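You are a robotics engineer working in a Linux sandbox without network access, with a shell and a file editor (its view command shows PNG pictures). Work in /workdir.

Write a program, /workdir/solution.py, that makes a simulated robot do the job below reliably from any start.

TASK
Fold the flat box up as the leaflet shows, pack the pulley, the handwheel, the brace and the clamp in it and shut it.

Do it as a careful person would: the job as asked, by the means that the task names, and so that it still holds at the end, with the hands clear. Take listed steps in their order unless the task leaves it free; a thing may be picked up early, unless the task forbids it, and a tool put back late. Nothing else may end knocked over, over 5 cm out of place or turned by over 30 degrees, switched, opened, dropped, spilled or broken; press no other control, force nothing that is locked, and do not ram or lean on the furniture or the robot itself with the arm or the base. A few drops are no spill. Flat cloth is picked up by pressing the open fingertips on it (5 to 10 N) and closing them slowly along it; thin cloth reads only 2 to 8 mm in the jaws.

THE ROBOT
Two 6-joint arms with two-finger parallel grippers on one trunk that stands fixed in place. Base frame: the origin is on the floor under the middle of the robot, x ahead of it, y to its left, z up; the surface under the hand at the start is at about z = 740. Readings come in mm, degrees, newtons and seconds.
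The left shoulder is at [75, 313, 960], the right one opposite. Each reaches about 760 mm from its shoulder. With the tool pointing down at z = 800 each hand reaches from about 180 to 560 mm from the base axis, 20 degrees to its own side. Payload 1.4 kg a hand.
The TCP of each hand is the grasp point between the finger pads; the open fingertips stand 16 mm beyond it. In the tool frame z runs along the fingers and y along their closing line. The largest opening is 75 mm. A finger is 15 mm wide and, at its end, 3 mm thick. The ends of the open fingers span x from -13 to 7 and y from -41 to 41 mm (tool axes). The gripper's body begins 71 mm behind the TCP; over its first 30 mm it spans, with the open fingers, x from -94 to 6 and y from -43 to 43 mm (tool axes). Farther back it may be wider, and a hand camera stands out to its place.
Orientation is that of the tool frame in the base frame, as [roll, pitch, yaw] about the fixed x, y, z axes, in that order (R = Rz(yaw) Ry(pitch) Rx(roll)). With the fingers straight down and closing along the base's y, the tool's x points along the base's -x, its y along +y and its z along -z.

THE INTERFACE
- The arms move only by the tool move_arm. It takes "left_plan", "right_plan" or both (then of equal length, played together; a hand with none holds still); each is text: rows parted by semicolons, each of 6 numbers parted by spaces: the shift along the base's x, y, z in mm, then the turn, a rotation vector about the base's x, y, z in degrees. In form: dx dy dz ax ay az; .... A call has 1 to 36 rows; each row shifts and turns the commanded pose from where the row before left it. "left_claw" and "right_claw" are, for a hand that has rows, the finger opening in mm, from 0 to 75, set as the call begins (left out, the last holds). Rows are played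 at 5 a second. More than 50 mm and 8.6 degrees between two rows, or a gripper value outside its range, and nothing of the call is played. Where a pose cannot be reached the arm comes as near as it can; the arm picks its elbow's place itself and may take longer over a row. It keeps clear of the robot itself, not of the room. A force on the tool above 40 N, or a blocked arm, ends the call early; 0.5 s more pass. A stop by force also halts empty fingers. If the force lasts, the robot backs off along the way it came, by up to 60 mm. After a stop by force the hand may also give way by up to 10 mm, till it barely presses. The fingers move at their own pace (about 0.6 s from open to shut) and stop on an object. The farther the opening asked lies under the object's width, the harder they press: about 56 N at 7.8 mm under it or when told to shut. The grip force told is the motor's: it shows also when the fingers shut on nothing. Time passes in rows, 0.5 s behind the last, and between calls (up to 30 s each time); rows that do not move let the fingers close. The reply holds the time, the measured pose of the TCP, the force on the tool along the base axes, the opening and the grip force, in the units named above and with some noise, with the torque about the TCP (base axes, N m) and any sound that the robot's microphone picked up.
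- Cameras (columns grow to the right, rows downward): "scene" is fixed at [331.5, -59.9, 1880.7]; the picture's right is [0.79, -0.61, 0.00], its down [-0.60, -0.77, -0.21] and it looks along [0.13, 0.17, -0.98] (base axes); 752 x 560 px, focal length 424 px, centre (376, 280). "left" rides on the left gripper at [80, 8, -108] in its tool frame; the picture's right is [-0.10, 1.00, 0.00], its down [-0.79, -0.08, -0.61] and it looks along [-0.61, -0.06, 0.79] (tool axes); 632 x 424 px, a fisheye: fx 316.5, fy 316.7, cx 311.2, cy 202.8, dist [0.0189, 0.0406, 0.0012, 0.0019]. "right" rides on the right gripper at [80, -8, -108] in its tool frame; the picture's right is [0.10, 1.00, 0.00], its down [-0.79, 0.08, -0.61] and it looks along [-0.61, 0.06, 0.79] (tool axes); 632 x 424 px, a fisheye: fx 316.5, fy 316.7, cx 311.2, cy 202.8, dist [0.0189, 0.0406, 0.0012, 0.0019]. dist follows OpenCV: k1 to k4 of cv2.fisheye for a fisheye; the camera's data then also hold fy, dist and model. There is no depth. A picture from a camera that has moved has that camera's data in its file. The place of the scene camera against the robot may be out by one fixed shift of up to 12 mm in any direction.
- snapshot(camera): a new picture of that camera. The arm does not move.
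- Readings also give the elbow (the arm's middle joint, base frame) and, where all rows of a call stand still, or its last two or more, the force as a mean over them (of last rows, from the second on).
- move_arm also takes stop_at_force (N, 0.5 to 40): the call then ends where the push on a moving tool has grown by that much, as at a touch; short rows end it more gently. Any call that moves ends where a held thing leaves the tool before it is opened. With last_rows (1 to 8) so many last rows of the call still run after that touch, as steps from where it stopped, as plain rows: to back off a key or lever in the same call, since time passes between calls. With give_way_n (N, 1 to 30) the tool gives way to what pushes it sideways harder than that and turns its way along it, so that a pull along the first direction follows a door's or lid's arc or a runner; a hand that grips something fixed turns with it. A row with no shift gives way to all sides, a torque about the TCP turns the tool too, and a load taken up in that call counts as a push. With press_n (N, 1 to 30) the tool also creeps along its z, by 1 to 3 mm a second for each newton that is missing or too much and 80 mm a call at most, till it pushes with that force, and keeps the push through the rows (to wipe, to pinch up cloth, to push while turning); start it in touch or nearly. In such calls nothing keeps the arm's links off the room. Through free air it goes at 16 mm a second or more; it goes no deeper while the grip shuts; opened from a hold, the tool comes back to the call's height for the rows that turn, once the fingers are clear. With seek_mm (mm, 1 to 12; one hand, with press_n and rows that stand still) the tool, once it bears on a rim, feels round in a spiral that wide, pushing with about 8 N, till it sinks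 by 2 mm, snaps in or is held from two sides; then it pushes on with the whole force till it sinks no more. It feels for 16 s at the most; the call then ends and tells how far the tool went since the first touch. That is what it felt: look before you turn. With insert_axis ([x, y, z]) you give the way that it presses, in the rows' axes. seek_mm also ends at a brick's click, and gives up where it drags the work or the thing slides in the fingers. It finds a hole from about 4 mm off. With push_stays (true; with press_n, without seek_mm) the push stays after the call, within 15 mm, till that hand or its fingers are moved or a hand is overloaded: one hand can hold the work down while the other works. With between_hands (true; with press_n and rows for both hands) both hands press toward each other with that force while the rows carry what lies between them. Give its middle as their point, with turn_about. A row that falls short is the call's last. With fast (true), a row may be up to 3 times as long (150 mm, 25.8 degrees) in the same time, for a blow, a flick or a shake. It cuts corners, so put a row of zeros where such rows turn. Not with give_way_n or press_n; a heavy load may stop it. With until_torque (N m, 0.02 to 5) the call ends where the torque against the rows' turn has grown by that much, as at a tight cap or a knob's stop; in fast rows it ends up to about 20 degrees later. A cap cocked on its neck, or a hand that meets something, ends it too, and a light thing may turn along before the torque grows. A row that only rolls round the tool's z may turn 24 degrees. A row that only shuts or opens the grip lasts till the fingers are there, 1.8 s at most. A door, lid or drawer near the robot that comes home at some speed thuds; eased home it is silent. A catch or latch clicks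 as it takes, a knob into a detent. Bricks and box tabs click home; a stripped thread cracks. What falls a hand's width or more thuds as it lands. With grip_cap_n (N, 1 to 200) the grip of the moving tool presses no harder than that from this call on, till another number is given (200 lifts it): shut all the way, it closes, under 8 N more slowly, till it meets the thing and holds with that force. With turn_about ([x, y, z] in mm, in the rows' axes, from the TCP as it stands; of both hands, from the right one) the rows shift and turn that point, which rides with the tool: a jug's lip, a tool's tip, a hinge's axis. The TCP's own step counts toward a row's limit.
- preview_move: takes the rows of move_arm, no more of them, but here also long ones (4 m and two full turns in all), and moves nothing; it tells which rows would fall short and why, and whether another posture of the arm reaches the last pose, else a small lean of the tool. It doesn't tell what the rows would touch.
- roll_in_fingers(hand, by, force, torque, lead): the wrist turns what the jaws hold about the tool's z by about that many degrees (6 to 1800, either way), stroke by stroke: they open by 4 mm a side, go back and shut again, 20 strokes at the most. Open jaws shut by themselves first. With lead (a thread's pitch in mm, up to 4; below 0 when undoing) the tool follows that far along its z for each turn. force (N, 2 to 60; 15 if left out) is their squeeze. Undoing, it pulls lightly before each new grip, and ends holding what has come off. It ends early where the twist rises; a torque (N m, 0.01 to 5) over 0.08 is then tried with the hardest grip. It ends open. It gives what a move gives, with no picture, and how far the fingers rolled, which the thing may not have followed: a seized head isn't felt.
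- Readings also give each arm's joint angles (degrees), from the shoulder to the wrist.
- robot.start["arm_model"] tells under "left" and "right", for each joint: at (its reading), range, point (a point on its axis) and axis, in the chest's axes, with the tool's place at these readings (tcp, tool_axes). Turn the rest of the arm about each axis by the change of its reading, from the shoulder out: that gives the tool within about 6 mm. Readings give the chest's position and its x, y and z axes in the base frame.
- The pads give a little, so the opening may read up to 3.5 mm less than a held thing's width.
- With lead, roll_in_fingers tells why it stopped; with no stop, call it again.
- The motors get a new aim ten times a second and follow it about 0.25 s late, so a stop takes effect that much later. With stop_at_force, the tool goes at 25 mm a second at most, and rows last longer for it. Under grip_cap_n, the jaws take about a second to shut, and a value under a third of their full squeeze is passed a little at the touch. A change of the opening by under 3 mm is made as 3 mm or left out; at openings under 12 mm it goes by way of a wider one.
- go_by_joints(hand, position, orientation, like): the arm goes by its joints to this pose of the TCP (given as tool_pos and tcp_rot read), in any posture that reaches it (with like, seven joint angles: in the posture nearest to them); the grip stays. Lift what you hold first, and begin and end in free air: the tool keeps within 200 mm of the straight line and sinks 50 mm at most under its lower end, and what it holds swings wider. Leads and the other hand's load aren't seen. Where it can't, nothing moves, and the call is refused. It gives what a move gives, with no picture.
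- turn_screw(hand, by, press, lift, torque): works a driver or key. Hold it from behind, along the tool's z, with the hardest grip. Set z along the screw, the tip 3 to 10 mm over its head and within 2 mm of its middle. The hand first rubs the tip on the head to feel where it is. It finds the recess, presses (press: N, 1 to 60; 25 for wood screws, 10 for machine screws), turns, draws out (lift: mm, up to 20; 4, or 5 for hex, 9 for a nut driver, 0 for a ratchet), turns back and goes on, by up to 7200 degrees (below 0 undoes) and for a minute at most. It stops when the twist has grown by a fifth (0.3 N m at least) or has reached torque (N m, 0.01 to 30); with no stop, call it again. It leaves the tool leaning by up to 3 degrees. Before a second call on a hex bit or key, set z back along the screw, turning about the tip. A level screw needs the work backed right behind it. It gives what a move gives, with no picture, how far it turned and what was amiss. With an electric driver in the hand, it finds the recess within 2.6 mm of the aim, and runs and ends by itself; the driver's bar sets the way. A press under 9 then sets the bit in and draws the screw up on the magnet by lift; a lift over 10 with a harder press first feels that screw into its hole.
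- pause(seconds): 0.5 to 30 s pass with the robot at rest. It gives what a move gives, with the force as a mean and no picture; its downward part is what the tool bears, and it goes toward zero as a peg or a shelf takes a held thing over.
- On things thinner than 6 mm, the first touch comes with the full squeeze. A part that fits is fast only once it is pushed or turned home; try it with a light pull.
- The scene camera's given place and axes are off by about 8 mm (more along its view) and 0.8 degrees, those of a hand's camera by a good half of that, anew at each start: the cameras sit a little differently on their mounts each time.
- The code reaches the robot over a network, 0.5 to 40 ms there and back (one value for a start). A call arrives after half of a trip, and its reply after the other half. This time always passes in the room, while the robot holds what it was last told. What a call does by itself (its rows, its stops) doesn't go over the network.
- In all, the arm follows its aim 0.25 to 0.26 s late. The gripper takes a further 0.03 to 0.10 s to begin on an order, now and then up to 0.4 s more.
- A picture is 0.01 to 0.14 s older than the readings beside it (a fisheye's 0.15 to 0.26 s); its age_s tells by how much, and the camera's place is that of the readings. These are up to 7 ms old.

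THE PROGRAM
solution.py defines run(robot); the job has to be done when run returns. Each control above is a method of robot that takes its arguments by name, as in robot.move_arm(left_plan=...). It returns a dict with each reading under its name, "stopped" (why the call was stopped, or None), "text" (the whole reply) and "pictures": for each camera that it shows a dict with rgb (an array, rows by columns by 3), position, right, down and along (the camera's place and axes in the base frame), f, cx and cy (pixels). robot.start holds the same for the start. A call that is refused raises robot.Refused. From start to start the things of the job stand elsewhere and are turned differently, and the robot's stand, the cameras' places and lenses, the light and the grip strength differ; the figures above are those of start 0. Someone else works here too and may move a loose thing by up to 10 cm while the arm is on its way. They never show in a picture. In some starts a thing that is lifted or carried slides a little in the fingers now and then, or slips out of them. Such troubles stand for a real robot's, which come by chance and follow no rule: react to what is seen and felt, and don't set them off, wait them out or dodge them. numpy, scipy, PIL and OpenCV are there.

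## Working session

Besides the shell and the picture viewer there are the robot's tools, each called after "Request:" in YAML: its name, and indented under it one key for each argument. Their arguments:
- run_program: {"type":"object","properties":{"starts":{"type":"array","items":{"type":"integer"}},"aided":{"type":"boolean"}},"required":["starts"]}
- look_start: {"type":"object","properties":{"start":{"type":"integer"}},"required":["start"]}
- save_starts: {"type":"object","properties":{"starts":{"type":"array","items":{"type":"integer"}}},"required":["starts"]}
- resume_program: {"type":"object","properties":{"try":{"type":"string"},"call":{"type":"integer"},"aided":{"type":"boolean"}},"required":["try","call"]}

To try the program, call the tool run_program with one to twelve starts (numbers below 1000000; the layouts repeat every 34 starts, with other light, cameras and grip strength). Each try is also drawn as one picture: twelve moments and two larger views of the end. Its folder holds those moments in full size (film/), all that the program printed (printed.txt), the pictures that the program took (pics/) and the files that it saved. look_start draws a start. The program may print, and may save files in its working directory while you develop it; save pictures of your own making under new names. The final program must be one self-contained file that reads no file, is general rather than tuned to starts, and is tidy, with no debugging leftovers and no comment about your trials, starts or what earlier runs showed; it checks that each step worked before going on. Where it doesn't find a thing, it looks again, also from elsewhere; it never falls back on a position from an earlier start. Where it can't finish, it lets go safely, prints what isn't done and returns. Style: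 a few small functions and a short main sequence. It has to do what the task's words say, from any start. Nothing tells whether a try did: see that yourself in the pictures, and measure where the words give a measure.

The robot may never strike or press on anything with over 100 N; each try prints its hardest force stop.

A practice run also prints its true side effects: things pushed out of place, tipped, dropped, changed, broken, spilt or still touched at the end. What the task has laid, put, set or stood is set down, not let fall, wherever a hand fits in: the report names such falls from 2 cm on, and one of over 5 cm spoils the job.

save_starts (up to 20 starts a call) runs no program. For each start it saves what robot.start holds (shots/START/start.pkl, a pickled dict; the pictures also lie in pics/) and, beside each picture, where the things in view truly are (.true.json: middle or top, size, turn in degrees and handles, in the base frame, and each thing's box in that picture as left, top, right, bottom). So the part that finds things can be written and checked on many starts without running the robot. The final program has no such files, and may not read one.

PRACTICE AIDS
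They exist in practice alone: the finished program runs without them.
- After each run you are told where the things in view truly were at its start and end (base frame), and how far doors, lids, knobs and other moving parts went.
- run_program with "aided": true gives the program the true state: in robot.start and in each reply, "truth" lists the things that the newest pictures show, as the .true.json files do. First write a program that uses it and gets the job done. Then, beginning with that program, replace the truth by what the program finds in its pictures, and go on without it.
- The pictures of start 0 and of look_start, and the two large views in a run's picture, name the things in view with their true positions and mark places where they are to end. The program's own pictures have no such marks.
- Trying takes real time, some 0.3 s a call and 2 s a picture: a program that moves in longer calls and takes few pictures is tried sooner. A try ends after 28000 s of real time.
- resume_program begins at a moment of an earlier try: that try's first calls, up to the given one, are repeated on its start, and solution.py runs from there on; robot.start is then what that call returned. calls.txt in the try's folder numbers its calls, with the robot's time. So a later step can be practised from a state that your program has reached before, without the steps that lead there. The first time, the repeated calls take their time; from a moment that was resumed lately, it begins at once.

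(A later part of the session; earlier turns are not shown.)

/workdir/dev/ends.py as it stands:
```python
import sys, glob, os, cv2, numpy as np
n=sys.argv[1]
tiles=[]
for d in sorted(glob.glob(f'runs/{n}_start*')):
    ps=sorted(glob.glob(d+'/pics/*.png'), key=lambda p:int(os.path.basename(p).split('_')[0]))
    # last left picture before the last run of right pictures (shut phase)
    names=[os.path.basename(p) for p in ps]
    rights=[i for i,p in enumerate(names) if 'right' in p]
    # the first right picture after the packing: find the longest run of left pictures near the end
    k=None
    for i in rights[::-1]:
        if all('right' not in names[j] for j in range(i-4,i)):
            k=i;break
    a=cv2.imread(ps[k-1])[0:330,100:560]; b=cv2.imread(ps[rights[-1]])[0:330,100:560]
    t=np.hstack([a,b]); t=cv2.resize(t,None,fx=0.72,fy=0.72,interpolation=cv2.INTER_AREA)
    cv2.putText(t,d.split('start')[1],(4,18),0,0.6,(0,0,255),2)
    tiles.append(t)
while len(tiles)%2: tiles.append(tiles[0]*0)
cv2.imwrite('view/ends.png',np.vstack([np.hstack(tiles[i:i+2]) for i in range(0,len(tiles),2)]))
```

View /workdir/view/ends.png

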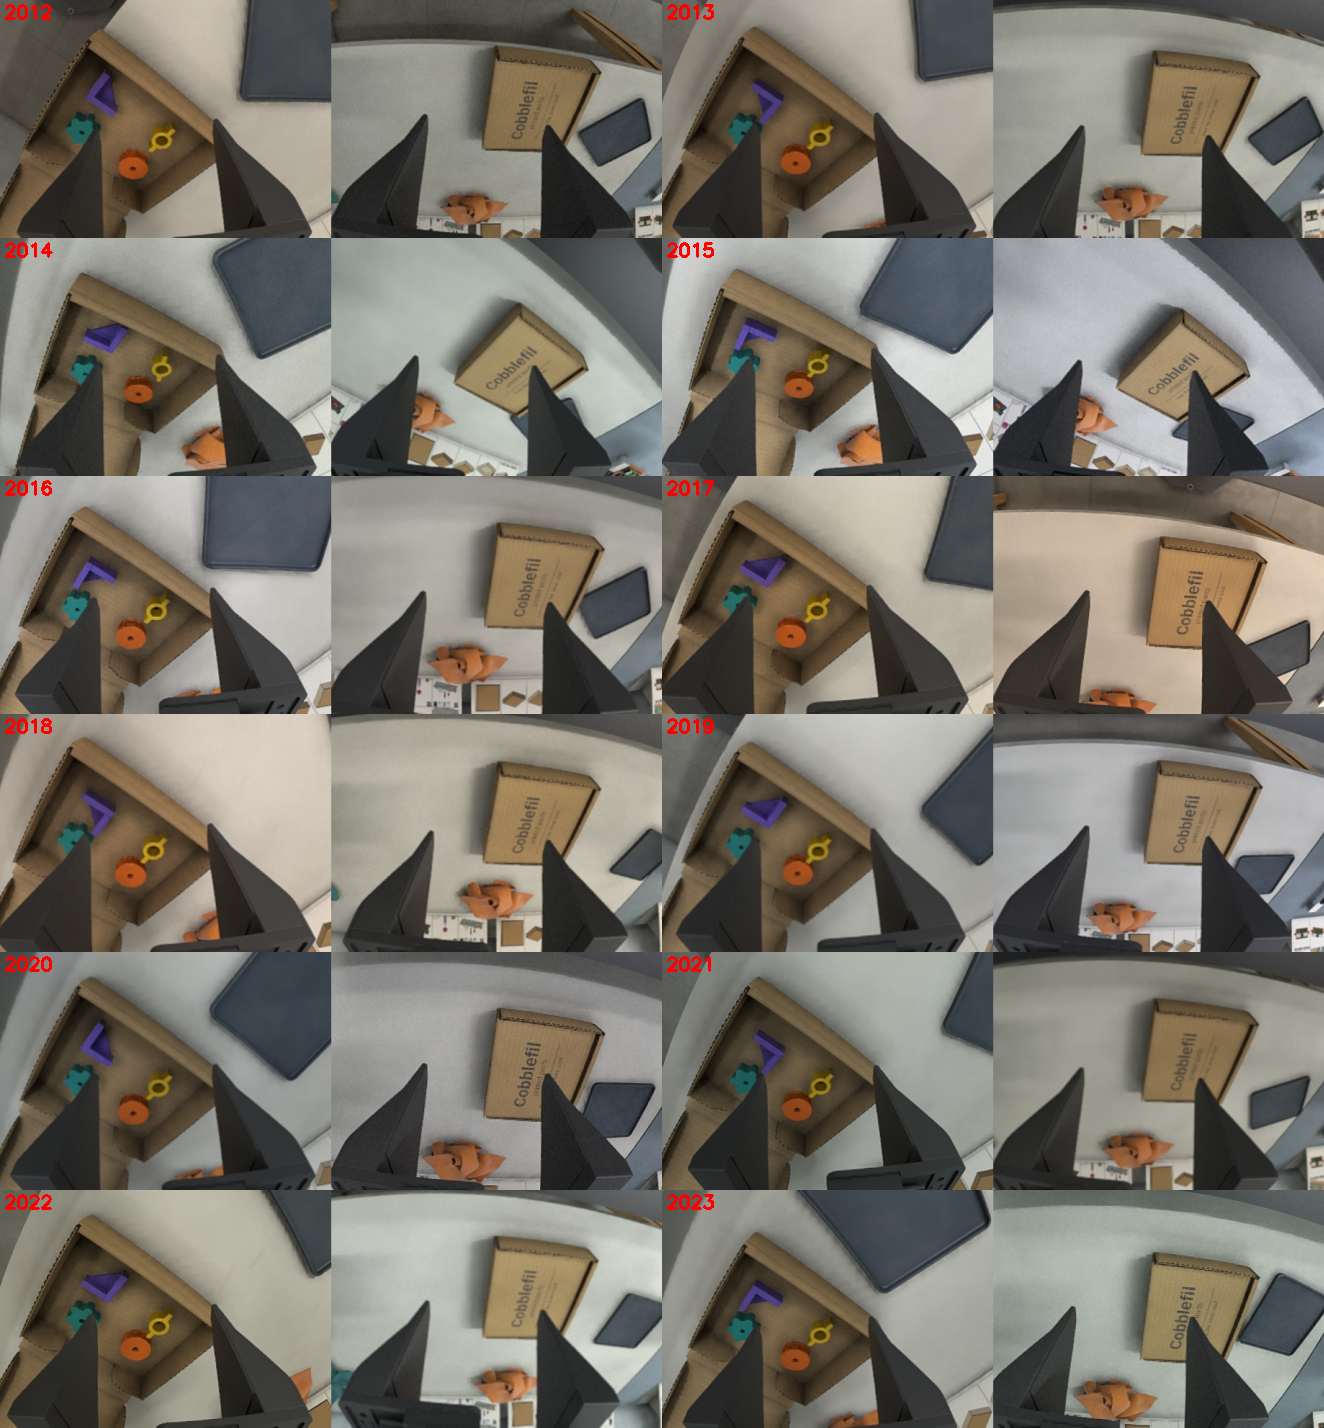

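Request:
run_program:
  starts: [2024,2025,2026,2027,2028,2029,2030,2031,2032,2033,2034]

```text
start 2024: the program ran to its end; ended at 1281 s after 543 calls; force stops 0; side effects: none; picture: runs/135_start2024/film.png
truly, at the start (base frame, mm): flat box middle [517.0, -354.0, 741.0], turned -161.0 degrees; pulley middle [380.0, 63.0, 753.0], turned -113.0 degrees; flat box inside top [517.0, -355.0, 743.0], turned -161.0 degrees; handwheel middle [350.0, -8.0, 753.0], turned -103.0 degrees; brace middle [452.0, 33.0, 753.0], turned -121.0 degrees; clamp middle [422.0, -39.0, 753.0], turned -88.0 degrees; flat box right front ear middle [366.0, -290.0, 741.0], turned to -0.0 degrees (shut 90.0, open 0.0); flat box inner wall middle [462.0, -201.0, 741.0], turned to -0.0 degrees (shut 90.0, open 0.0); flat box wall top middle [471.0, -226.0, 741.0], turned to -0.0 degrees (shut 90.0, open 0.0); flat box front wall middle [480.0, -252.0, 741.0], turned to -0.0 degrees (shut 90.0, open 0.0); flat box right side middle [403.0, -394.0, 741.0], turned to 0.0 degrees (shut 90.0, open 0.0); fan carrier middle [636.0, 439.0, 764.0], turned 0.0 degrees; order tray middle [401.0, 12.0, 745.0], turned -113.0 degrees; flat box left front ear middle [594.0, -210.0, 741.0], turned to -0.0 degrees (shut 90.0, open 0.0); flat box right back ear middle [439.0, -495.0, 741.0], turned to 0.0 degrees (shut 90.0, open 0.0); flat box left side middle [630.0, -314.0, 741.0], turned to 0.0 degrees (shut 90.0, open 0.0)
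truly, at the end (base frame, mm): flat box middle [364.0, -199.0, 741.0], turned 179.0 degrees; flat box inside top [364.0, -200.0, 743.0], turned 179.0 degrees; brace middle [320.0, -183.0, 752.0], turned 179.0 degrees; clamp middle [405.0, -175.0, 752.0], turned -69.0 degrees; flat box right back ear middle [294.0, -279.0, 766.0], turned to 89.5 degrees (shut 90.0, open 0.0); flat box back wall middle [363.0, -284.0, 766.0], turned to 87.5 degrees (shut 90.0, open 0.0); flat box right lid wing middle [272.0, -202.0, 768.0], turned to 89.5 degrees (shut 90.0, open 0.0); flat box right side middle [268.0, -198.0, 766.0], turned to 89.7 degrees (shut 90.0, open 0.0); flat box lid middle [364.0, -206.0, 786.0], turned to 94.9 degrees (shut 90.0, open 0.0); flat box left side middle [461.0, -199.0, 766.0], turned to 89.7 degrees (shut 90.0, open 0.0); flat box wall top middle [365.0, -117.0, 790.0], turned to 90.0 degrees (shut 90.0, open 0.0); flat box lid flap middle [365.0, -126.0, 763.0], turned to 84.8 degrees (shut 90.0, open 0.0); flat box inner wall middle [365.0, -121.0, 766.0], turned to 89.2 degrees (shut 90.0, open 0.0); flat box front wall middle [365.0, -114.0, 766.0], turned to 89.4 degrees (shut 90.0, open 0.0); folded teal t-shirt middle [461.0, -841.0, 771.0], turned -89.0 degrees
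truly, parts that move: flat box right front ear turns from 90 (shut) to 0 (open) degrees: -0 at the start, -3 to 145.5 on the way, 89.6 at the end; flat box inner wall turns from 90 (shut) to 0 (open) degrees: -0 at the start, -0 to 110.4 on the way, 89.2 at the end; flat box wall top turns from 90 (shut) to 0 (open) degrees: -0 at the start, -0.2 to 98.1 on the way, 90 at the end; flat box front wall turns from 90 (shut) to 0 (open) degrees: -0 at the start, -0.1 to 90.7 on the way, 89.4 at the end; flat box right side turns from 90 (shut) to 0 (open) degrees: 0 at the start, 0 to 135.9 on the way, 89.7 at the end; flat box left front ear turns from 90 (shut) to 0 (open) degrees: -0 at the start, -6.2 to 145.6 on the way, 89.6 at the end; flat box right back ear turns from 90 (shut) to 0 (open) degrees: 0 at the start, -2.9 to 153.2 on the way, 89.5 at the end; flat box left side turns from 90 (shut) to 0 (open) degrees: 0 at the start, 0 to 137.5 on the way, 89.7 at the end

start 2025: the program ran to its end; ended at 1201 s after 515 calls; force stops 0; side effects: none; picture: runs/135_start2025/film.png
truly, at the start (base frame, mm): flat box middle [372.0, -102.0, 742.0], turned -135.0 degrees; pulley middle [441.0, 287.0, 753.0], turned -48.0 degrees; flat box inside top [373.0, -103.0, 743.0], turned -135.0 degrees; handwheel middle [493.0, 228.0, 753.0], turned -38.0 degrees; brace middle [499.0, 339.0, 753.0], turned -56.0 degrees; clamp middle [551.0, 281.0, 753.0], turned -23.0 degrees; flat box wall top middle [277.0, -5.0, 742.0], turned to 0.0 degrees (shut 90.0, open 0.0); flat box front wall middle [296.0, -25.0, 742.0], turned to -0.0 degrees (shut 90.0, open 0.0); flat box inner wall middle [258.0, 14.0, 742.0], turned to 0.0 degrees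 (shut 90.0, open 0.0); flat box right front ear middle [209.0, -108.0, 742.0], turned to -0.0 degrees (shut 90.0, open 0.0); flat box left front ear middle [381.0, 61.0, 742.0], turned to -0.0 degrees (shut 90.0, open 0.0); flat box right side middle [287.0, -187.0, 742.0], turned to -0.0 degrees (shut 90.0, open 0.0); flat box left side middle [458.0, -17.0, 742.0], turned to -0.0 degrees (shut 90.0, open 0.0); flat box back wall middle [448.0, -179.0, 742.0], turned to 0.0 degrees (shut 90.0, open 0.0); flat box right back ear middle [362.0, -263.0, 742.0], turned to 0.0 degrees (shut 90.0, open 0.0); flat box left back ear middle [534.0, -93.0, 742.0], turned to 0.0 degrees (shut 90.0, open 0.0)
truly, at the end (base frame, mm): flat box middle [364.0, -77.0, 741.0], turned 179.0 degrees; pulley middle [408.0, -107.0, 752.0], turned -142.0 degrees; flat box inside top [364.0, -79.0, 743.0], turned 179.0 degrees; handwheel middle [324.0, -108.0, 752.0], turned -92.0 degrees; brace middle [323.0, -57.0, 752.0], turned 179.0 degrees; clamp middle [408.0, -52.0, 752.0], turned -90.0 degrees; folded teal t-shirt middle [411.0, -691.0, 771.0], turned -89.0 degrees; folded teal t-shirt middle [419.0, -687.0, 750.0], turned -91.0 degrees; order tray middle [496.0, 284.0, 745.0], turned -48.0 degrees; fan carrier middle [586.0, 589.0, 764.0], turned 0.0 degrees; flat box right back ear middle [293.0, -157.0, 766.0], turned to 89.8 degrees (shut 90.0, open 0.0); flat box back wall middle [362.0, -162.0, 766.0], turned to 87.7 degrees (shut 90.0, open 0.0)
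truly, parts that move: flat box wall top turns from 90 (shut) to 0 (open) degrees: 0 at the start, -0.3 to 96.7 on the way, 89.7 at the end; flat box front wall turns from 90 (shut) to 0 (open) degrees: -0 at the start, -0.4 to 90.6 on the way, 89.4 at the end; flat box inner wall turns from 90 (shut) to 0 (open) degrees: 0 at the start, 0 to 111.2 on the way, 89.5 at the end; flat box right front ear turns from 90 (shut) to 0 (open) degrees: -0 at the start, -4.1 to 145.7 on the way, 89.6 at the end; flat box left front ear turns from 90 (shut) to 0 (open) degrees: -0 at the start, -3.2 to 145.5 on the way, 89.6 at the end; flat box right side turns from 90 (shut) to 0 (open) degrees: -0 at the start, -0 to 136.5 on the way, 89.6 at the end; flat box left side turns from 90 (shut) to 0 (open) degrees: -0 at the start, -0 to 136 on the way, 89.6 at the end; flat box back wall turns from 90 (shut) to 0 (open) degrees: 0 at the start, -0.8 to 90.5 on the way, 87.7 at the end

start 2026: the program ran to its end; ended at 1261 s after 544 calls; force stops 0; side effects: none; picture: runs/135_start2026/film.png
truly, at the start (base frame, mm): flat box middle [472.0, -234.0, 741.0], turned -158.0 degrees; pulley middle [520.0, 214.0, 753.0], turned -114.0 degrees; flat box inside top [473.0, -236.0, 743.0], turned -158.0 degrees; handwheel middle [489.0, 143.0, 753.0], turned -104.0 degrees; brace middle [592.0, 183.0, 753.0], turned -122.0 degrees; clamp middle [560.0, 111.0, 753.0], turned -89.0 degrees; flat box right front ear middle [320.0, -176.0, 741.0], turned to -0.0 degrees (shut 90.0, open 0.0); flat box front wall middle [432.0, -133.0, 741.0], turned to -0.0 degrees (shut 90.0, open 0.0); flat box wall top middle [422.0, -108.0, 741.0], turned to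 -0.0 degrees (shut 90.0, open 0.0); flat box inner wall middle [412.0, -83.0, 741.0], turned to -0.0 degrees (shut 90.0, open 0.0); flat box right side middle [360.0, -279.0, 741.0], turned to 0.0 degrees (shut 90.0, open 0.0); flat box left front ear middle [544.0, -87.0, 741.0], turned to -0.0 degrees (shut 90.0, open 0.0); flat box right back ear middle [400.0, -379.0, 741.0], turned to 0.0 degrees (shut 90.0, open 0.0); flat box left side middle [584.0, -190.0, 741.0], turned to 0.0 degrees (shut 90.0, open 0.0); flat box back wall middle [512.0, -335.0, 741.0], turned to -0.0 degrees (shut 90.0, open 0.0); flat box left back ear middle [624.0, -290.0, 741.0], turned to 0.0 degrees (shut 90.0, open 0.0)
truly, at the end (base frame, mm): flat box middle [347.0, -77.0, 741.0], turned -180.0 degrees; pulley middle [396.0, -99.0, 752.0], turned 168.0 degrees; flat box inside top [347.0, -79.0, 743.0], turned -180.0 degrees; handwheel middle [318.0, -112.0, 752.0], turned 149.0 degrees; brace middle [313.0, -78.0, 752.0], turned -175.0 degrees; clamp middle [392.0, -48.0, 752.0], turned -119.0 degrees; flat box right back ear middle [278.0, -158.0, 766.0], turned to 89.5 degrees (shut 90.0, open 0.0); flat box back wall middle [348.0, -162.0, 766.0], turned to 87.5 degrees (shut 90.0, open 0.0); folded teal t-shirt middle [461.0, -791.0, 771.0], turned -89.0 degrees; folded teal t-shirt middle [469.0, -787.0, 750.0], turned -91.0 degrees; fan carrier middle [636.0, 489.0, 764.0], turned 0.0 degrees
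truly, parts that move: flat box right front ear turns from 90 (shut) to 0 (open) degrees: -0 at the start, -5.4 to 145.6 on the way, 89.6 at the end; flat box front wall turns from 90 (shut) to 0 (open) degrees: -0 at the start, -0.2 to 90.7 on the way, 89.4 at the end; flat box wall top turns from 90 (shut) to 0 (open) degrees: -0 at the start, -0.3 to 97 on the way, 88.2 at the end; flat box inner wall turns from 90 (shut) to 0 (open) degrees: -0 at the start, -0 to 108.3 on the way, 91 at the end; flat box right side turns from 90 (shut) to 0 (open) degrees: 0 at the start, 0 to 137.2 on the way, 89.7 at the end; flat box left front ear turns from 90 (shut) to 0 (open) degrees: -0 at the start, -4.7 to 145.5 on the way, 89.6 at the end; flat box right back ear turns from 90 (shut) to 0 (open) degrees: 0 at the start, -5.4 to 153.3 on the way, 89.5 at the end; flat box left side turns from 90 (shut) to 0 (open) degrees: 0 at the start, 0 to 136.8 on the way, 89.7 at the end
pack brace: the box is not as expected

start 2027: the program ran to its end; ended at 1254 s after 527 calls; force stops 0; side effects: none; picture: runs/135_start2027/film.png
truly, at the start (base frame, mm): flat box middle [365.0, -169.0, 741.0], turned -159.0 degrees; pulley middle [385.0, 188.0, 753.0], turned -152.0 degrees; flat box inside top [365.0, -170.0, 743.0], turned -159.0 degrees; handwheel middle [316.0, 151.0, 753.0], turned -142.0 degrees; brace middle [421.0, 119.0, 753.0], turned -160.0 degrees; clamp middle [352.0, 82.0, 753.0], turned -127.0 degrees; order tray middle [369.0, 135.0, 745.0], turned -152.0 degrees; flat box right front ear middle [213.0, -110.0, 741.0], turned to -0.0 degrees (shut 90.0, open 0.0); flat box front wall middle [326.0, -68.0, 741.0],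 turned to -0.0 degrees (shut 90.0, open 0.0); flat box wall top middle [316.0, -42.0, 741.0], turned to -0.0 degrees (shut 90.0, open 0.0); flat box inner wall middle [306.0, -17.0, 741.0], turned to 0.0 degrees (shut 90.0, open 0.0); flat box right side middle [252.0, -212.0, 741.0], turned to 0.0 degrees (shut 90.0, open 0.0); flat box left front ear middle [438.0, -23.0, 741.0], turned to -0.0 degrees (shut 90.0, open 0.0); flat box right back ear middle [291.0, -313.0, 741.0], turned to 0.0 degrees (shut 90.0, open 0.0); flat box left side middle [477.0, -125.0, 741.0], turned to 0.0 degrees (shut 90.0, open 0.0); flat box back wall middle [404.0, -270.0, 741.0], turned to -0.0 degrees (shut 90.0, open 0.0)
truly, at the end (base frame, mm): flat box middle [363.0, -89.0, 741.0], turned 179.0 degrees; pulley middle [404.0, -124.0, 752.0], turned 128.0 degrees; flat box inside top [363.0, -91.0, 743.0], turned 179.0 degrees; handwheel middle [319.0, -124.0, 752.0], turned 149.0 degrees; brace middle [316.0, -75.0, 752.0], turned 178.0 degrees; clamp middle [403.0, -65.0, 752.0], turned -93.0 degrees; fan carrier middle [536.0, 489.0, 764.0], turned 0.0 degrees; folded teal t-shirt middle [361.0, -791.0, 771.0], turned -89.0 degrees; folded teal t-shirt middle [370.0, -787.0, 750.0], turned -91.0 degrees; flat box right back ear middle [292.0, -168.0, 766.0], turned to 90.4 degrees (shut 90.0, open 0.0); flat box back wall middle [361.0, -174.0, 766.0], turned to 87.6 degrees (shut 90.0, open 0.0); order tray middle [369.0, 135.0, 745.0], turned -152.0 degrees; flat box right lid wing middle [271.0, -92.0, 768.0], turned to 90.0 degrees (shut 90.0, open 0.0); flat box lid middle [363.0, -96.0, 786.0], turned to 94.8 degrees (shut 90.0, open 0.0); flat box right side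 middle [266.0, -87.0, 766.0], turned to 89.7 degrees (shut 90.0, open 0.0)
truly, parts that move: flat box right front ear turns from 90 (shut) to 0 (open) degrees: -0 at the start, -3.6 to 145.7 on the way, 89.6 at the end; flat box front wall turns from 90 (shut) to 0 (open) degrees: -0 at the start, -0.7 to 90.7 on the way, 89.4 at the end; flat box wall top turns from 90 (shut) to 0 (open) degrees: -0 at the start, -0.3 to 96.9 on the way, 89.7 at the end; flat box inner wall turns from 90 (shut) to 0 (open) degrees: 0 at the start, 0 to 110.4 on the way, 89.5 at the end; flat box right side turns from 90 (shut) to 0 (open) degrees: 0 at the start, 0 to 136.3 on the way, 89.7 at the end; flat box left front ear turns from 90 (shut) to 0 (open) degrees: -0 at the start, -2.7 to 145.7 on the way, 89.6 at the end; flat box right back ear turns from 90 (shut) to 0 (open) degrees: 0 at the start, -3.6 to 153 on the way, 90.4 at the end; flat box left side turns from 90 (shut) to 0 (open) degrees: 0 at the start, 0 to 135.8 on the way, 89.6 at the end

start 2028: the program ran to its end; ended at 1224 s after 511 calls; force stops 0; side effects: none; picture: runs/135_start2028/film.png
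truly, at the start (base frame, mm): flat box middle [325.0, -260.0, 741.0], turned 166.0 degrees; pulley middle [354.0, 127.0, 753.0], turned -176.0 degrees; flat box inside top [324.0, -262.0, 743.0], turned 166.0 degrees; handwheel middle [276.0, 121.0, 753.0], turned -166.0 degrees; brace middle [359.0, 49.0, 753.0], turned 176.0 degrees; clamp middle [281.0, 44.0, 753.0], turned -151.0 degrees; order tray middle [318.0, 85.0, 745.0], turned -176.0 degrees; flat box front wall middle [351.0, -155.0, 741.0], turned to -0.0 degrees (shut 90.0, open 0.0); flat box right side middle [208.0, -231.0, 741.0], turned to 0.0 degrees (shut 90.0, open 0.0); flat box wall top middle [357.0, -128.0, 741.0], turned to -0.0 degrees (shut 90.0, open 0.0); flat box back wall middle [299.0, -365.0, 741.0], turned to -0.0 degrees (shut 90.0, open 0.0); flat box left side middle [442.0, -289.0, 741.0], turned to 0.0 degrees (shut 90.0, open 0.0); flat box right front ear middle [234.0, -125.0, 741.0], turned to -0.0 degrees (shut 90.0, open 0.0); flat box inner wall middle [363.0, -102.0, 741.0], turned to 0.0 degrees (shut 90.0, open 0.0); flat box left front ear middle [468.0, -182.0, 741.0], turned to -0.0 degrees (shut 90.0, open 0.0); flat box right back ear middle [182.0, -336.0, 741.0], turned to 0.0 degrees (shut 90.0, open 0.0)
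truly, at the end (base frame, mm): flat box middle [367.0, -121.0, 741.0], turned 179.0 degrees; pulley middle [412.0, -151.0, 752.0], turned 121.0 degrees; flat box inside top [367.0, -122.0, 743.0], turned 179.0 degrees; handwheel middle [327.0, -152.0, 752.0], turned 148.0 degrees; brace middle [324.0, -104.0, 752.0], turned 177.0 degrees; clamp middle [411.0, -97.0, 752.0], turned -92.0 degrees; fan carrier middle [536.0, 489.0, 764.0], turned 0.0 degrees; flat box right back ear middle [296.0, -200.0, 766.0], turned to 89.5 degrees (shut 90.0, open 0.0); flat box back wall middle [366.0, -206.0, 766.0], turned to 87.5 degrees (shut 90.0, open 0.0); folded teal t-shirt middle [361.0, -791.0, 771.0], turned -89.0 degrees; folded teal t-shirt middle [369.0, -787.0, 750.0], turned -91.0 degrees; flat box right lid wing middle [275.0, -124.0, 768.0], turned to 89.9 degrees (shut 90.0, open 0.0); flat box lid middle [367.0, -128.0, 786.0], turned to 94.9 degrees (shut 90.0, open 0.0); flat box right side middle [271.0, -119.0, 766.0], turned to 89.7 degrees (shut 90.0, open 0.0); order tray middle [318.0, 85.0, 745.0], turned -176.0 degrees
truly, parts that move: flat box front wall turns from 90 (shut) to 0 (open) degrees: -0 at the start, -0.6 to 90.7 on the way, 89.4 at the end; flat box right side turns from 90 (shut) to 0 (open) degrees: 0 at the start, 0 to 137.4 on the way, 89.7 at the end; flat box wall top turns from 90 (shut) to 0 (open) degrees: -0 at the start, -0.3 to 96.6 on the way, 89.5 at the end; flat box back wall turns from 90 (shut) to 0 (open) degrees: -0 at the start, -0.8 to 90.5 on the way, 87.5 at the end; flat box left side turns from 90 (shut) to 0 (open) degrees: 0 at the start, 0 to 135.9 on the way, 89.6 at the end; flat box right front ear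 turns from 90 (shut) to 0 (open) degrees: -0 at the start, -6.2 to 145.2 on the way, 89.6 at the end; flat box inner wall turns from 90 (shut) to 0 (open) degrees: 0 at the start, 0 to 107.4 on the way, 89.7 at the end; flat box left front ear turns from 90 (shut) to 0 (open) degrees: -0 at the start, -2.9 to 146.2 on the way, 89.6 at the end

start 2029: the program ran to its end; ended at 1306 s after 576 calls; force stops 0; side effects: none; picture: runs/135_start2029/film.png
truly, at the start (base frame, mm): flat box middle [378.0, -112.0, 741.0], turned -142.0 degrees; pulley middle [351.0, 199.0, 753.0], turned 13.0 degrees; flat box inside top [379.0, -114.0, 743.0], turned -142.0 degrees; handwheel middle [427.0, 216.0, 753.0], turned 23.0 degrees; brace middle [334.0, 275.0, 753.0], turned 5.0 degrees; clamp middle [410.0, 293.0, 753.0], turned 38.0 degrees; flat box front wall middle [311.0, -28.0, 741.0], turned to -0.0 degrees (shut 90.0, open 0.0); flat box wall top middle [294.0, -6.0, 741.0], turned to -0.0 degrees (shut 90.0, open 0.0); order tray middle [380.0, 246.0, 745.0], turned 13.0 degrees; flat box inner wall middle [277.0, 15.0, 741.0], turned to -0.0 degrees (shut 90.0, open 0.0); flat box right front ear middle [215.0, -101.0, 741.0], turned to -0.0 degrees (shut 90.0, open 0.0); flat box right side middle [283.0, -187.0, 741.0], turned to 0.0 degrees (shut 90.0, open 0.0); flat box left front ear middle [404.0, 49.0, 741.0], turned to -0.0 degrees (shut 90.0, open 0.0); flat box left side middle [473.0, -37.0, 741.0], turned to 0.0 degrees (shut 90.0, open 0.0); flat box back wall middle [445.0, -197.0, 741.0], turned to -0.0 degrees (shut 90.0, open 0.0); flat box right back ear middle [350.0, -272.0, 741.0], turned to 0.0 degrees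 (shut 90.0, open 0.0)
truly, at the end (base frame, mm): flat box middle [364.0, -74.0, 741.0], turned 178.0 degrees; pulley middle [406.0, -104.0, 752.0], turned -63.0 degrees; flat box inside top [364.0, -75.0, 743.0], turned 178.0 degrees; handwheel middle [322.0, -109.0, 752.0], turned -32.0 degrees; brace middle [318.0, -59.0, 752.0], turned -93.0 degrees; clamp middle [408.0, -51.0, 752.0], turned -93.0 degrees; folded teal t-shirt middle [360.0, -643.0, 771.0], turned -89.0 degrees; folded teal t-shirt middle [369.0, -639.0, 750.0], turned -92.0 degrees; order tray middle [379.0, 248.0, 745.0], turned 12.0 degrees; flat box right back ear middle [292.0, -153.0, 766.0], turned to 89.5 degrees (shut 90.0, open 0.0); flat box back wall middle [361.0, -159.0, 766.0], turned to 87.5 degrees (shut 90.0, open 0.0)
truly, parts that move: flat box front wall turns from 90 (shut) to 0 (open) degrees: -0 at the start, -2.5 to 90.7 on the way, 89.4 at the end; flat box wall top turns from 90 (shut) to 0 (open) degrees: -0 at the start, -0.4 to 97 on the way, 90.6 at the end; flat box inner wall turns from 90 (shut) to 0 (open) degrees: -0 at the start, -0 to 110.4 on the way, 88.6 at the end; flat box right front ear turns from 90 (shut) to 0 (open) degrees: -0 at the start, -7.8 to 145.3 on the way, 89.6 at the end; flat box right side turns from 90 (shut) to 0 (open) degrees: 0 at the start, 0 to 138.3 on the way, 89.6 at the end; flat box left front ear turns from 90 (shut) to 0 (open) degrees: -0 at the start, -3.8 to 145.7 on the way, 89.6 at the end; flat box left side turns from 90 (shut) to 0 (open) degrees: 0 at the start, 0 to 136.3 on the way, 89.6 at the end; flat box back wall turns from 90 (shut) to 0 (open) degrees: -0 at the start, -0.7 to 90.5 on the way,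 87.5 at the end
pack brace: the brace is not in the fingers

start 2030: the program ran to its end; ended at 1194 s after 501 calls; force stops 0; side effects: none; picture: runs/135_start2030/film.png
truly, at the start (base frame, mm): flat box middle [478.0, -169.0, 741.0], turned 160.0 degrees; pulley middle [633.0, 215.0, 753.0], turned -179.0 degrees; flat box inside top [478.0, -171.0, 743.0], turned 160.0 degrees; handwheel middle [555.0, 213.0, 753.0], turned -169.0 degrees; brace middle [634.0, 137.0, 753.0], turned 173.0 degrees; clamp middle [556.0, 135.0, 753.0], turned -154.0 degrees; flat box right side middle [365.0, -127.0, 741.0], turned to 0.0 degrees (shut 90.0, open 0.0); flat box right front ear middle [404.0, -24.0, 741.0], turned to -0.0 degrees (shut 90.0, open 0.0); flat box right back ear middle [328.0, -228.0, 741.0], turned to 0.0 degrees (shut 90.0, open 0.0); flat box front wall middle [516.0, -68.0, 741.0], turned to -0.0 degrees (shut 90.0, open 0.0); flat box back wall middle [440.0, -271.0, 741.0], turned to -0.0 degrees (shut 90.0, open 0.0); flat box wall top middle [526.0, -42.0, 741.0], turned to -0.0 degrees (shut 90.0, open 0.0); flat box inner wall middle [535.0, -17.0, 741.0], turned to -0.0 degrees (shut 90.0, open 0.0); flat box right lid wing middle [300.0, -332.0, 741.0], turned to 0.0 degrees (shut 90.0, open 0.0); flat box lid middle [404.0, -367.0, 741.0], turned to -0.0 degrees (shut 90.0, open 0.0); flat box left side middle [591.0, -212.0, 741.0], turned to 0.0 degrees (shut 90.0, open 0.0)
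truly, at the end (base frame, mm): flat box middle [397.0, -79.0, 741.0], turned 179.0 degrees; pulley middle [438.0, -111.0, 752.0], turned 102.0 degrees; flat box inside top [397.0, -81.0, 743.0], turned 179.0 degrees; handwheel middle [355.0, -112.0, 752.0], turned 89.0 degrees; brace middle [352.0, -42.0, 752.0], turned 88.0 degrees; clamp middle [439.0, -56.0, 752.0], turned 88.0 degrees; flat box right back ear middle [327.0, -160.0, 766.0], turned to 89.4 degrees (shut 90.0, open 0.0); flat box back wall middle [397.0, -165.0, 766.0], turned to 87.5 degrees (shut 90.0, open 0.0); folded teal t-shirt middle [511.0, -791.0, 771.0], turned -89.0 degrees; folded teal t-shirt middle [519.0, -787.0, 750.0], turned -91.0 degrees
truly, parts that move: flat box right side turns from 90 (shut) to 0 (open) degrees: 0 at the start, 0 to 137.2 on the way, 89.6 at the end; flat box right front ear turns from 90 (shut) to 0 (open) degrees: -0 at the start, -5.5 to 145.4 on the way, 89.6 at the end; flat box right back ear turns from 90 (shut) to 0 (open) degrees: 0 at the start, -5.5 to 153.6 on the way, 89.4 at the end; flat box front wall turns from 90 (shut) to 0 (open) degrees: -0 at the start, -0.8 to 90.7 on the way, 89.4 at the end; flat box back wall turns from 90 (shut) to 0 (open) degrees: -0 at the start, -1.2 to 90.5 on the way, 87.5 at the end; flat box wall top turns from 90 (shut) to 0 (open) degrees: -0 at the start, -0.3 to 97.2 on the way, 89.6 at the end; flat box inner wall turns from 90 (shut) to 0 (open) degrees: -0 at the start, -0 to 111.3 on the way, 89.6 at the end; flat box right lid wing turns from 90 (shut) to 0 (open) degrees: 0 at the start, -0.1 to 151.5 on the way, 90 at the end

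start 2031: the program ran to its end; ended at 1173 s after 496 calls; force stops 0; side effects: none; picture: runs/135_start2031/film.png
truly, at the start (base frame, mm): flat box middle [354.0, -128.0, 741.0], turned -143.0 degrees; pulley middle [525.0, 358.0, 753.0], turned 149.0 degrees; flat box inside top [356.0, -130.0, 743.0], turned -143.0 degrees; handwheel middle [458.0, 398.0, 753.0], turned 159.0 degrees; brace middle [484.0, 291.0, 753.0], turned 141.0 degrees; clamp middle [418.0, 332.0, 753.0], turned 174.0 degrees; flat box inner wall middle [256.0, 1.0, 741.0], turned to -0.0 degrees (shut 90.0, open 0.0); flat box wall top middle [272.0, -21.0, 741.0], turned to -0.0 degrees (shut 90.0, open 0.0); flat box front wall middle [289.0, -43.0, 741.0], turned to -0.0 degrees (shut 90.0, open 0.0); flat box left front ear middle [383.0, 32.0, 741.0], turned to -0.0 degrees (shut 90.0, open 0.0); flat box right front ear middle [192.0, -115.0, 741.0], turned to -0.0 degrees (shut 90.0, open 0.0); flat box left side middle [450.0, -55.0, 741.0], turned to 0.0 degrees (shut 90.0, open 0.0); flat box right side middle [259.0, -202.0, 741.0], turned to 0.0 degrees (shut 90.0, open 0.0); flat box back wall middle [420.0, -214.0, 741.0], turned to -0.0 degrees (shut 90.0, open 0.0); order tray middle [471.0, 345.0, 745.0], turned 149.0 degrees; flat box left back ear middle [516.0, -141.0, 741.0], turned to 0.0 degrees (shut 90.0, open 0.0)
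truly, at the end (base frame, mm): flat box middle [358.0, -61.0, 741.0], turned 178.0 degrees; pulley middle [399.0, -94.0, 752.0], turned 55.0 degrees; flat box inside top [358.0, -63.0, 743.0], turned 178.0 degrees; handwheel middle [316.0, -95.0, 752.0], turned 28.0 degrees; brace middle [314.0, -28.0, 752.0], turned 89.0 degrees; clamp middle [400.0, -39.0, 752.0], turned 88.0 degrees; folded teal t-shirt middle [411.0, -641.0, 771.0], turned -89.0 degrees; folded teal t-shirt middle [420.0, -637.0, 750.0], turned -91.0 degrees; order tray middle [471.0, 345.0, 745.0], turned 149.0 degrees; fan carrier middle [586.0, 639.0, 764.0], turned 0.0 degrees; flat box right back ear middle [286.0, -140.0, 766.0], turned to 89.6 degrees (shut 90.0, open 0.0); flat box back wall middle [356.0, -146.0, 766.0], turned to 87.5 degrees (shut 90.0, open 0.0)
truly, parts that move: flat box inner wall turns from 90 (shut) to 0 (open) degrees: -0 at the start, -0 to 111.5 on the way, 90.9 at the end; flat box wall top turns from 90 (shut) to 0 (open) degrees: -0 at the start, -0.2 to 96.7 on the way, 88.2 at the end; flat box front wall turns from 90 (shut) to 0 (open) degrees: -0 at the start, -0.7 to 90.7 on the way, 89.4 at the end; flat box left front ear turns from 90 (shut) to 0 (open) degrees: -0 at the start, -2.9 to 145.1 on the way, 89.6 at the end; flat box right front ear turns from 90 (shut) to 0 (open) degrees: -0 at the start, -4 to 145.6 on the way, 89.6 at the end; flat box left side turns from 90 (shut) to 0 (open) degrees: 0 at the start, 0 to 135.9 on the way, 89.6 at the end; flat box right side turns from 90 (shut) to 0 (open) degrees: 0 at the start, 0 to 136.4 on the way, 89.6 at the end; flat box back wall turns from 90 (shut) to 0 (open) degrees: -0 at the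 start, -0.4 to 90.5 on the way, 87.5 at the end

start 2032: the program ran to its end; ended at 1214 s after 509 calls; force stops 0; side effects: none; picture: runs/135_start2032/film.png
truly, at the start (base frame, mm): flat box middle [503.0, -153.0, 742.0], turned -136.0 degrees; pulley middle [486.0, 290.0, 753.0], turned -66.0 degrees; flat box inside top [504.0, -154.0, 744.0], turned -136.0 degrees; handwheel middle [518.0, 219.0, 753.0], turned -56.0 degrees; brace middle [557.0, 323.0, 753.0], turned -74.0 degrees; clamp middle [590.0, 252.0, 753.0], turned -41.0 degrees; flat box inner wall middle [390.0, -35.0, 742.0], turned to -0.0 degrees (shut 90.0, open 0.0); flat box wall top middle [409.0, -55.0, 742.0], turned to -0.0 degrees (shut 90.0, open 0.0); flat box right front ear middle [340.0, -156.0, 742.0], turned to 0.0 degrees (shut 90.0, open 0.0); flat box front wall middle [428.0, -74.0, 742.0], turned to -0.0 degrees (shut 90.0, open 0.0); order tray middle [538.0, 271.0, 745.0], turned -66.0 degrees; flat box left front ear middle [514.0, 10.0, 743.0], turned to -0.0 degrees (shut 90.0, open 0.0); flat box right side middle [415.0, -236.0, 742.0], turned to 0.0 degrees (shut 90.0, open 0.0); flat box left side middle [590.0, -69.0, 743.0], turned to -0.0 degrees (shut 90.0, open 0.0); flat box right back ear middle [490.0, -314.0, 742.0], turned to -0.0 degrees (shut 90.0, open 0.0); flat box back wall middle [577.0, -231.0, 742.0], turned to -0.0 degrees (shut 90.0, open 0.0)
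truly, at the end (base frame, mm): flat box middle [363.0, -83.0, 741.0], turned 178.0 degrees; pulley middle [406.0, -112.0, 752.0], turned -160.0 degrees; flat box inside top [363.0, -85.0, 743.0], turned 178.0 degrees; handwheel middle [322.0, -117.0, 752.0], turned -154.0 degrees; brace middle [323.0, -66.0, 752.0], turned 176.0 degrees; clamp middle [407.0, -59.0, 752.0], turned -90.0 degrees; folded teal t-shirt middle [461.0, -691.0, 771.0], turned -89.0 degrees; folded teal t-shirt middle [470.0, -687.0, 750.0], turned -91.0 degrees; flat box right back ear middle [291.0, -161.0, 766.0], turned to 90.4 degrees (shut 90.0, open 0.0); flat box back wall middle [360.0, -168.0, 766.0], turned to 87.6 degrees (shut 90.0, open 0.0); order tray middle [538.0, 271.0, 745.0], turned -66.0 degrees; fan carrier middle [636.0, 589.0, 764.0], turned 0.0 degrees
truly, parts that move: flat box inner wall turns from 90 (shut) to 0 (open) degrees: -0 at the start, -0 to 110.9 on the way, 88.9 at the end; flat box wall top turns from 90 (shut) to 0 (open) degrees: -0 at the start, -0.3 to 96.9 on the way, 90.2 at the end; flat box right front ear turns from 90 (shut) to 0 (open) degrees: 0 at the start, -5.2 to 145.5 on the way, 89.6 at the end; flat box front wall turns from 90 (shut) to 0 (open) degrees: -0 at the start, -0.1 to 90.7 on the way, 89.4 at the end; flat box left front ear turns from 90 (shut) to 0 (open) degrees: -0 at the start, -3 to 145.2 on the way, 89.6 at the end; flat box right side turns from 90 (shut) to 0 (open) degrees: 0 at the start, 0 to 137 on the way, 89.7 at the end; flat box left side turns from 90 (shut) to 0 (open) degrees: -0 at the start, -0 to 135.9 on the way, 89.7 at the end; flat box right back ear turns from 90 (shut) to 0 (open) degrees: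 -0 at the start, -5.2 to 153.3 on the way, 90.4 at the end

start 2033: the program ran to its end; ended at 1223 s after 518 calls; force stops 0; side effects: none; picture: runs/135_start2033/film.png
truly, at the start (base frame, mm): flat box middle [369.0, -207.0, 741.0], turned 162.0 degrees; pulley middle [520.0, 119.0, 753.0], turned 111.0 degrees; flat box inside top [368.0, -209.0, 743.0], turned 162.0 degrees; handwheel middle [492.0, 192.0, 753.0], turned 121.0 degrees; brace middle [447.0, 91.0, 753.0], turned 103.0 degrees; clamp middle [419.0, 164.0, 753.0], turned 136.0 degrees; flat box right side middle [254.0, -171.0, 741.0], turned to 0.0 degrees (shut 90.0, open 0.0); flat box right front ear middle [287.0, -66.0, 741.0], turned to -0.0 degrees (shut 90.0, open 0.0); flat box front wall middle [401.0, -104.0, 741.0], turned to -0.0 degrees (shut 90.0, open 0.0); flat box right back ear middle [221.0, -274.0, 741.0], turned to 0.0 degrees (shut 90.0, open 0.0); flat box wall top middle [410.0, -78.0, 741.0], turned to -0.0 degrees (shut 90.0, open 0.0); flat box back wall middle [336.0, -311.0, 741.0], turned to -0.0 degrees (shut 90.0, open 0.0); flat box inner wall middle [418.0, -52.0, 741.0], turned to -0.0 degrees (shut 90.0, open 0.0); fan carrier middle [536.0, 489.0, 764.0], turned 0.0 degrees; flat box left side middle [484.0, -244.0, 741.0], turned to 0.0 degrees (shut 90.0, open 0.0); flat box left front ear middle [517.0, -139.0, 741.0], turned to -0.0 degrees (shut 90.0, open 0.0)
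truly, at the end (base frame, mm): flat box middle [368.0, -80.0, 741.0], turned -179.0 degrees; pulley middle [411.0, -111.0, 752.0], turned 48.0 degrees; flat box inside top [368.0, -81.0, 743.0], turned -179.0 degrees; handwheel middle [327.0, -114.0, 752.0], turned 31.0 degrees; brace middle [323.0, -49.0, 752.0], turned 1.0 degrees; clamp middle [409.0, -51.0, 752.0], turned 91.0 degrees; fan carrier middle [536.0, 489.0, 764.0], turned 0.0 degrees; folded teal t-shirt middle [361.0, -791.0, 771.0], turned -89.0 degrees; folded teal t-shirt middle [369.0, -787.0, 750.0], turned -91.0 degrees; flat box right back ear middle [299.0, -161.0, 766.0], turned to 89.7 degrees (shut 90.0, open 0.0); flat box back wall middle [369.0, -165.0, 766.0], turned to 87.5 degrees (shut 90.0, open 0.0); flat box right lid wing middle [276.0, -85.0, 768.0], turned to 90.0 degrees (shut 90.0, open 0.0); flat box right side middle [271.0, -81.0, 766.0], turned to 89.7 degrees (shut 90.0, open 0.0); flat box lid middle [368.0, -87.0, 786.0], turned to 94.8 degrees (shut 90.0, open 0.0)
truly, parts that move: flat box right side turns from 90 (shut) to 0 (open) degrees: 0 at the start, 0 to 137.4 on the way, 89.7 at the end; flat box right front ear turns from 90 (shut) to 0 (open) degrees: -0 at the start, -6 to 145.5 on the way, 89.6 at the end; flat box front wall turns from 90 (shut) to 0 (open) degrees: -0 at the start, -0.1 to 90.7 on the way, 89.4 at the end; flat box right back ear turns from 90 (shut) to 0 (open) degrees: 0 at the start, -6 to 153.4 on the way, 89.7 at the end; flat box wall top turns from 90 (shut) to 0 (open) degrees: -0 at the start, -0.3 to 96.9 on the way, 90.3 at the end; flat box back wall turns from 90 (shut) to 0 (open) degrees: -0 at the start, -0.8 to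 90.5 on the way, 87.5 at the end; flat box inner wall turns from 90 (shut) to 0 (open) degrees: -0 at the start, -0 to 104.3 on the way, 88.8 at the end; flat box left side turns from 90 (shut) to 0 (open) degrees: 0 at the start, 0 to 135.4 on the way, 89.6 at the end

start 2034: the program ran to its end; ended at 1195 s after 509 calls; force stops 0; side effects: none; picture: runs/135_start2034/film.png
truly, at the start (base frame, mm): flat box middle [358.0, -179.0, 741.0], turned 148.0 degrees; pulley middle [515.0, 178.0, 753.0], turned 134.0 degrees; flat box inside top [357.0, -181.0, 743.0], turned 148.0 degrees; handwheel middle [461.0, 235.0, 753.0], turned 144.0 degrees; brace middle [459.0, 124.0, 753.0], turned 126.0 degrees; clamp middle [405.0, 181.0, 753.0], turned 159.0 degrees; flat box right side middle [256.0, -115.0, 741.0], turned to 0.0 degrees (shut 90.0, open 0.0); flat box right front ear middle [315.0, -22.0, 741.0], turned to -0.0 degrees (shut 90.0, open 0.0); flat box front wall middle [416.0, -88.0, 741.0], turned to -0.0 degrees (shut 90.0, open 0.0); flat box wall top middle [431.0, -65.0, 741.0], turned to -0.0 degrees (shut 90.0, open 0.0); flat box right back ear middle [199.0, -206.0, 741.0], turned to 0.0 degrees (shut 90.0, open 0.0); flat box back wall middle [300.0, -271.0, 741.0], turned to -0.0 degrees (shut 90.0, open 0.0); flat box inner wall middle [445.0, -42.0, 741.0], turned to -0.0 degrees (shut 90.0, open 0.0); flat box left side middle [460.0, -244.0, 741.0], turned to 0.0 degrees (shut 90.0, open 0.0); flat box left front ear middle [519.0, -151.0, 741.0], turned to -0.0 degrees (shut 90.0, open 0.0); flat box left back ear middle [403.0, -335.0, 741.0], turned to 0.0 degrees (shut 90.0, open 0.0)
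truly, at the end (base frame, mm): flat box middle [363.0, -78.0, 741.0], turned -180.0 degrees; pulley middle [406.0, -108.0, 752.0], turned 55.0 degrees; flat box inside top [363.0, -80.0, 743.0], turned -180.0 degrees; handwheel middle [324.0, -109.0, 752.0], turned 89.0 degrees; brace middle [318.0, -44.0, 752.0], turned 91.0 degrees; clamp middle [406.0, -51.0, 752.0], turned 89.0 degrees; flat box right back ear middle [293.0, -160.0, 766.0], turned to 89.5 degrees (shut 90.0, open 0.0); fan carrier middle [586.0, 489.0, 764.0], turned 0.0 degrees; folded teal t-shirt middle [411.0, -791.0, 771.0], turned -89.0 degrees; flat box back wall middle [363.0, -164.0, 766.0], turned to 87.5 degrees (shut 90.0, open 0.0); folded teal t-shirt middle [419.0, -787.0, 750.0], turned -91.0 degrees; order tray middle [460.0, 180.0, 745.0], turned 134.0 degrees; flat box right lid wing middle [271.0, -83.0, 768.0], turned to 90.0 degrees (shut 90.0, open 0.0); flat box lid middle [363.0, -86.0, 786.0], turned to 94.9 degrees (shut 90.0, open 0.0); flat box right side middle [266.0, -79.0, 766.0], turned to 89.6 degrees (shut 90.0, open 0.0)
truly, parts that move: flat box right side turns from 90 (shut) to 0 (open) degrees: 0 at the start, 0 to 146.5 on the way, 89.6 at the end; flat box right front ear turns from 90 (shut) to 0 (open) degrees: -0 at the start, -27.9 to 145.4 on the way, 89.6 at the end; flat box front wall turns from 90 (shut) to 0 (open) degrees: -0 at the start, -0.1 to 90.7 on the way, 89.4 at the end; flat box wall top turns from 90 (shut) to 0 (open) degrees: -0 at the start, -0.3 to 97.1 on the way, 90.7 at the end; flat box right back ear turns from 90 (shut) to 0 (open) degrees: 0 at the start, -27.9 to 153.2 on the way, 89.5 at the end; flat box back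 wall turns from 90 (shut) to 0 (open) degrees: -0 at the start, -1.3 to 90.5 on the way, 87.5 at the end; flat box inner wall turns from 90 (shut) to 0 (open) degrees: -0 at the start, -0 to 110.1 on the way, 88.5 at the end; flat box left side turns from 90 (shut) to 0 (open) degrees: 0 at the start, 0 to 136.2 on the way, 89.6 at the end
```

```bash
cd /workdir && python3 dev/ends.py 135 && for d in runs/135_*; do echo $d $(cat $d/printed.txt | tr '\n' '|'); done; head -c 1500 runs/135_start2026/calls.txt; echo; grep -n -i "thud\|left the tool\|slid\|stop" runs/13[45]_*/calls.txt | head -20
```

```text
runs/135_start2024
runs/135_start2025
runs/135_start2026 pack brace: the box is not as expected|
runs/135_start2027
runs/135_start2028
runs/135_start2029 pack brace: the brace is not in the fingers|
runs/135_start2030
runs/135_start2031
runs/135_start2032
runs/135_start2033
runs/135_start2034
1 3.2 s move_arm
2 5.5 s move_arm
3 5.5 s snapshot
4 9.2 s move_arm
5 10.2 s pause
6 10.2 s snapshot
7 13.9 s move_arm
8 14.9 s pause
9 14.9 s snapshot
10 20.8 s move_arm
11 21.8 s pause
12 21.8 s snapshot
13 27.1 s move_arm
14 27.2 s snapshot
15 27.4 s snapshot
16 33.9 s move_arm
17 37.7 s move_arm
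18 38.7 s pause
19 38.7 s snapshot
20 40.2 s move_arm
21 41.6 s move_arm
22 46.8 s move_arm
23 48.5 s move_arm
24 54.6 s move_arm
25 57.3 s move_arm
26 57.4 s snapshot
27 61.8 s move_arm
28 62.8 s pause
29 62.8 s snapshot
30 64.3 s move_arm
31 70.2 s move_arm
32 71.9 s move_arm
33 75.7 s move_arm
34 76.7 s pause
35 76.7 s snapshot
36 83.0 s move_arm
37 88.3 s move_arm
38 89.4 s pause
39 89.4 s snapshot
40 93.0 s move_arm
41 94.0 s pause
42 94.0 s snapshot
43 99.9 s move_arm
44 100.9 s pause
45 100.9 s snapshot
46 106.4 s move_arm
47 109.3 s move_arm
48 110.3 s pause
49 110.3 s snapshot
50 111.8 s move_arm
51 115.7 s move_arm
52 117.4 s move_arm
53 121.1 s move_arm
54 122.1 s pause
55 122.2 s snapshot
56 129.1 s move_arm
57 135.1 s move_arm
58 136.1 s pause
59 136.1 s snapshot
60 139.7 s move_arm
61 144.1 s move_arm
62 145.1 s pause
63 145.1 s snapshot
64 146.8 s move_arm
65 148.1 s move_arm
66 149.2 s move_arm
67 151.7 s move_arm
68 154.1 s move_arm
69 155.6 s move_arm
70 156.9 s move_arm
71 158.2 s move_arm
72 160.1 s move_arm
73 163.2 s move_arm
74 165.8 s move_arm
75 168.1 s move_arm
76 170.4 s move_arm
77 171.7 s move_arm
78 173.0 s move_arm
79 174.9 s move_arm
80 178.0 s move
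```

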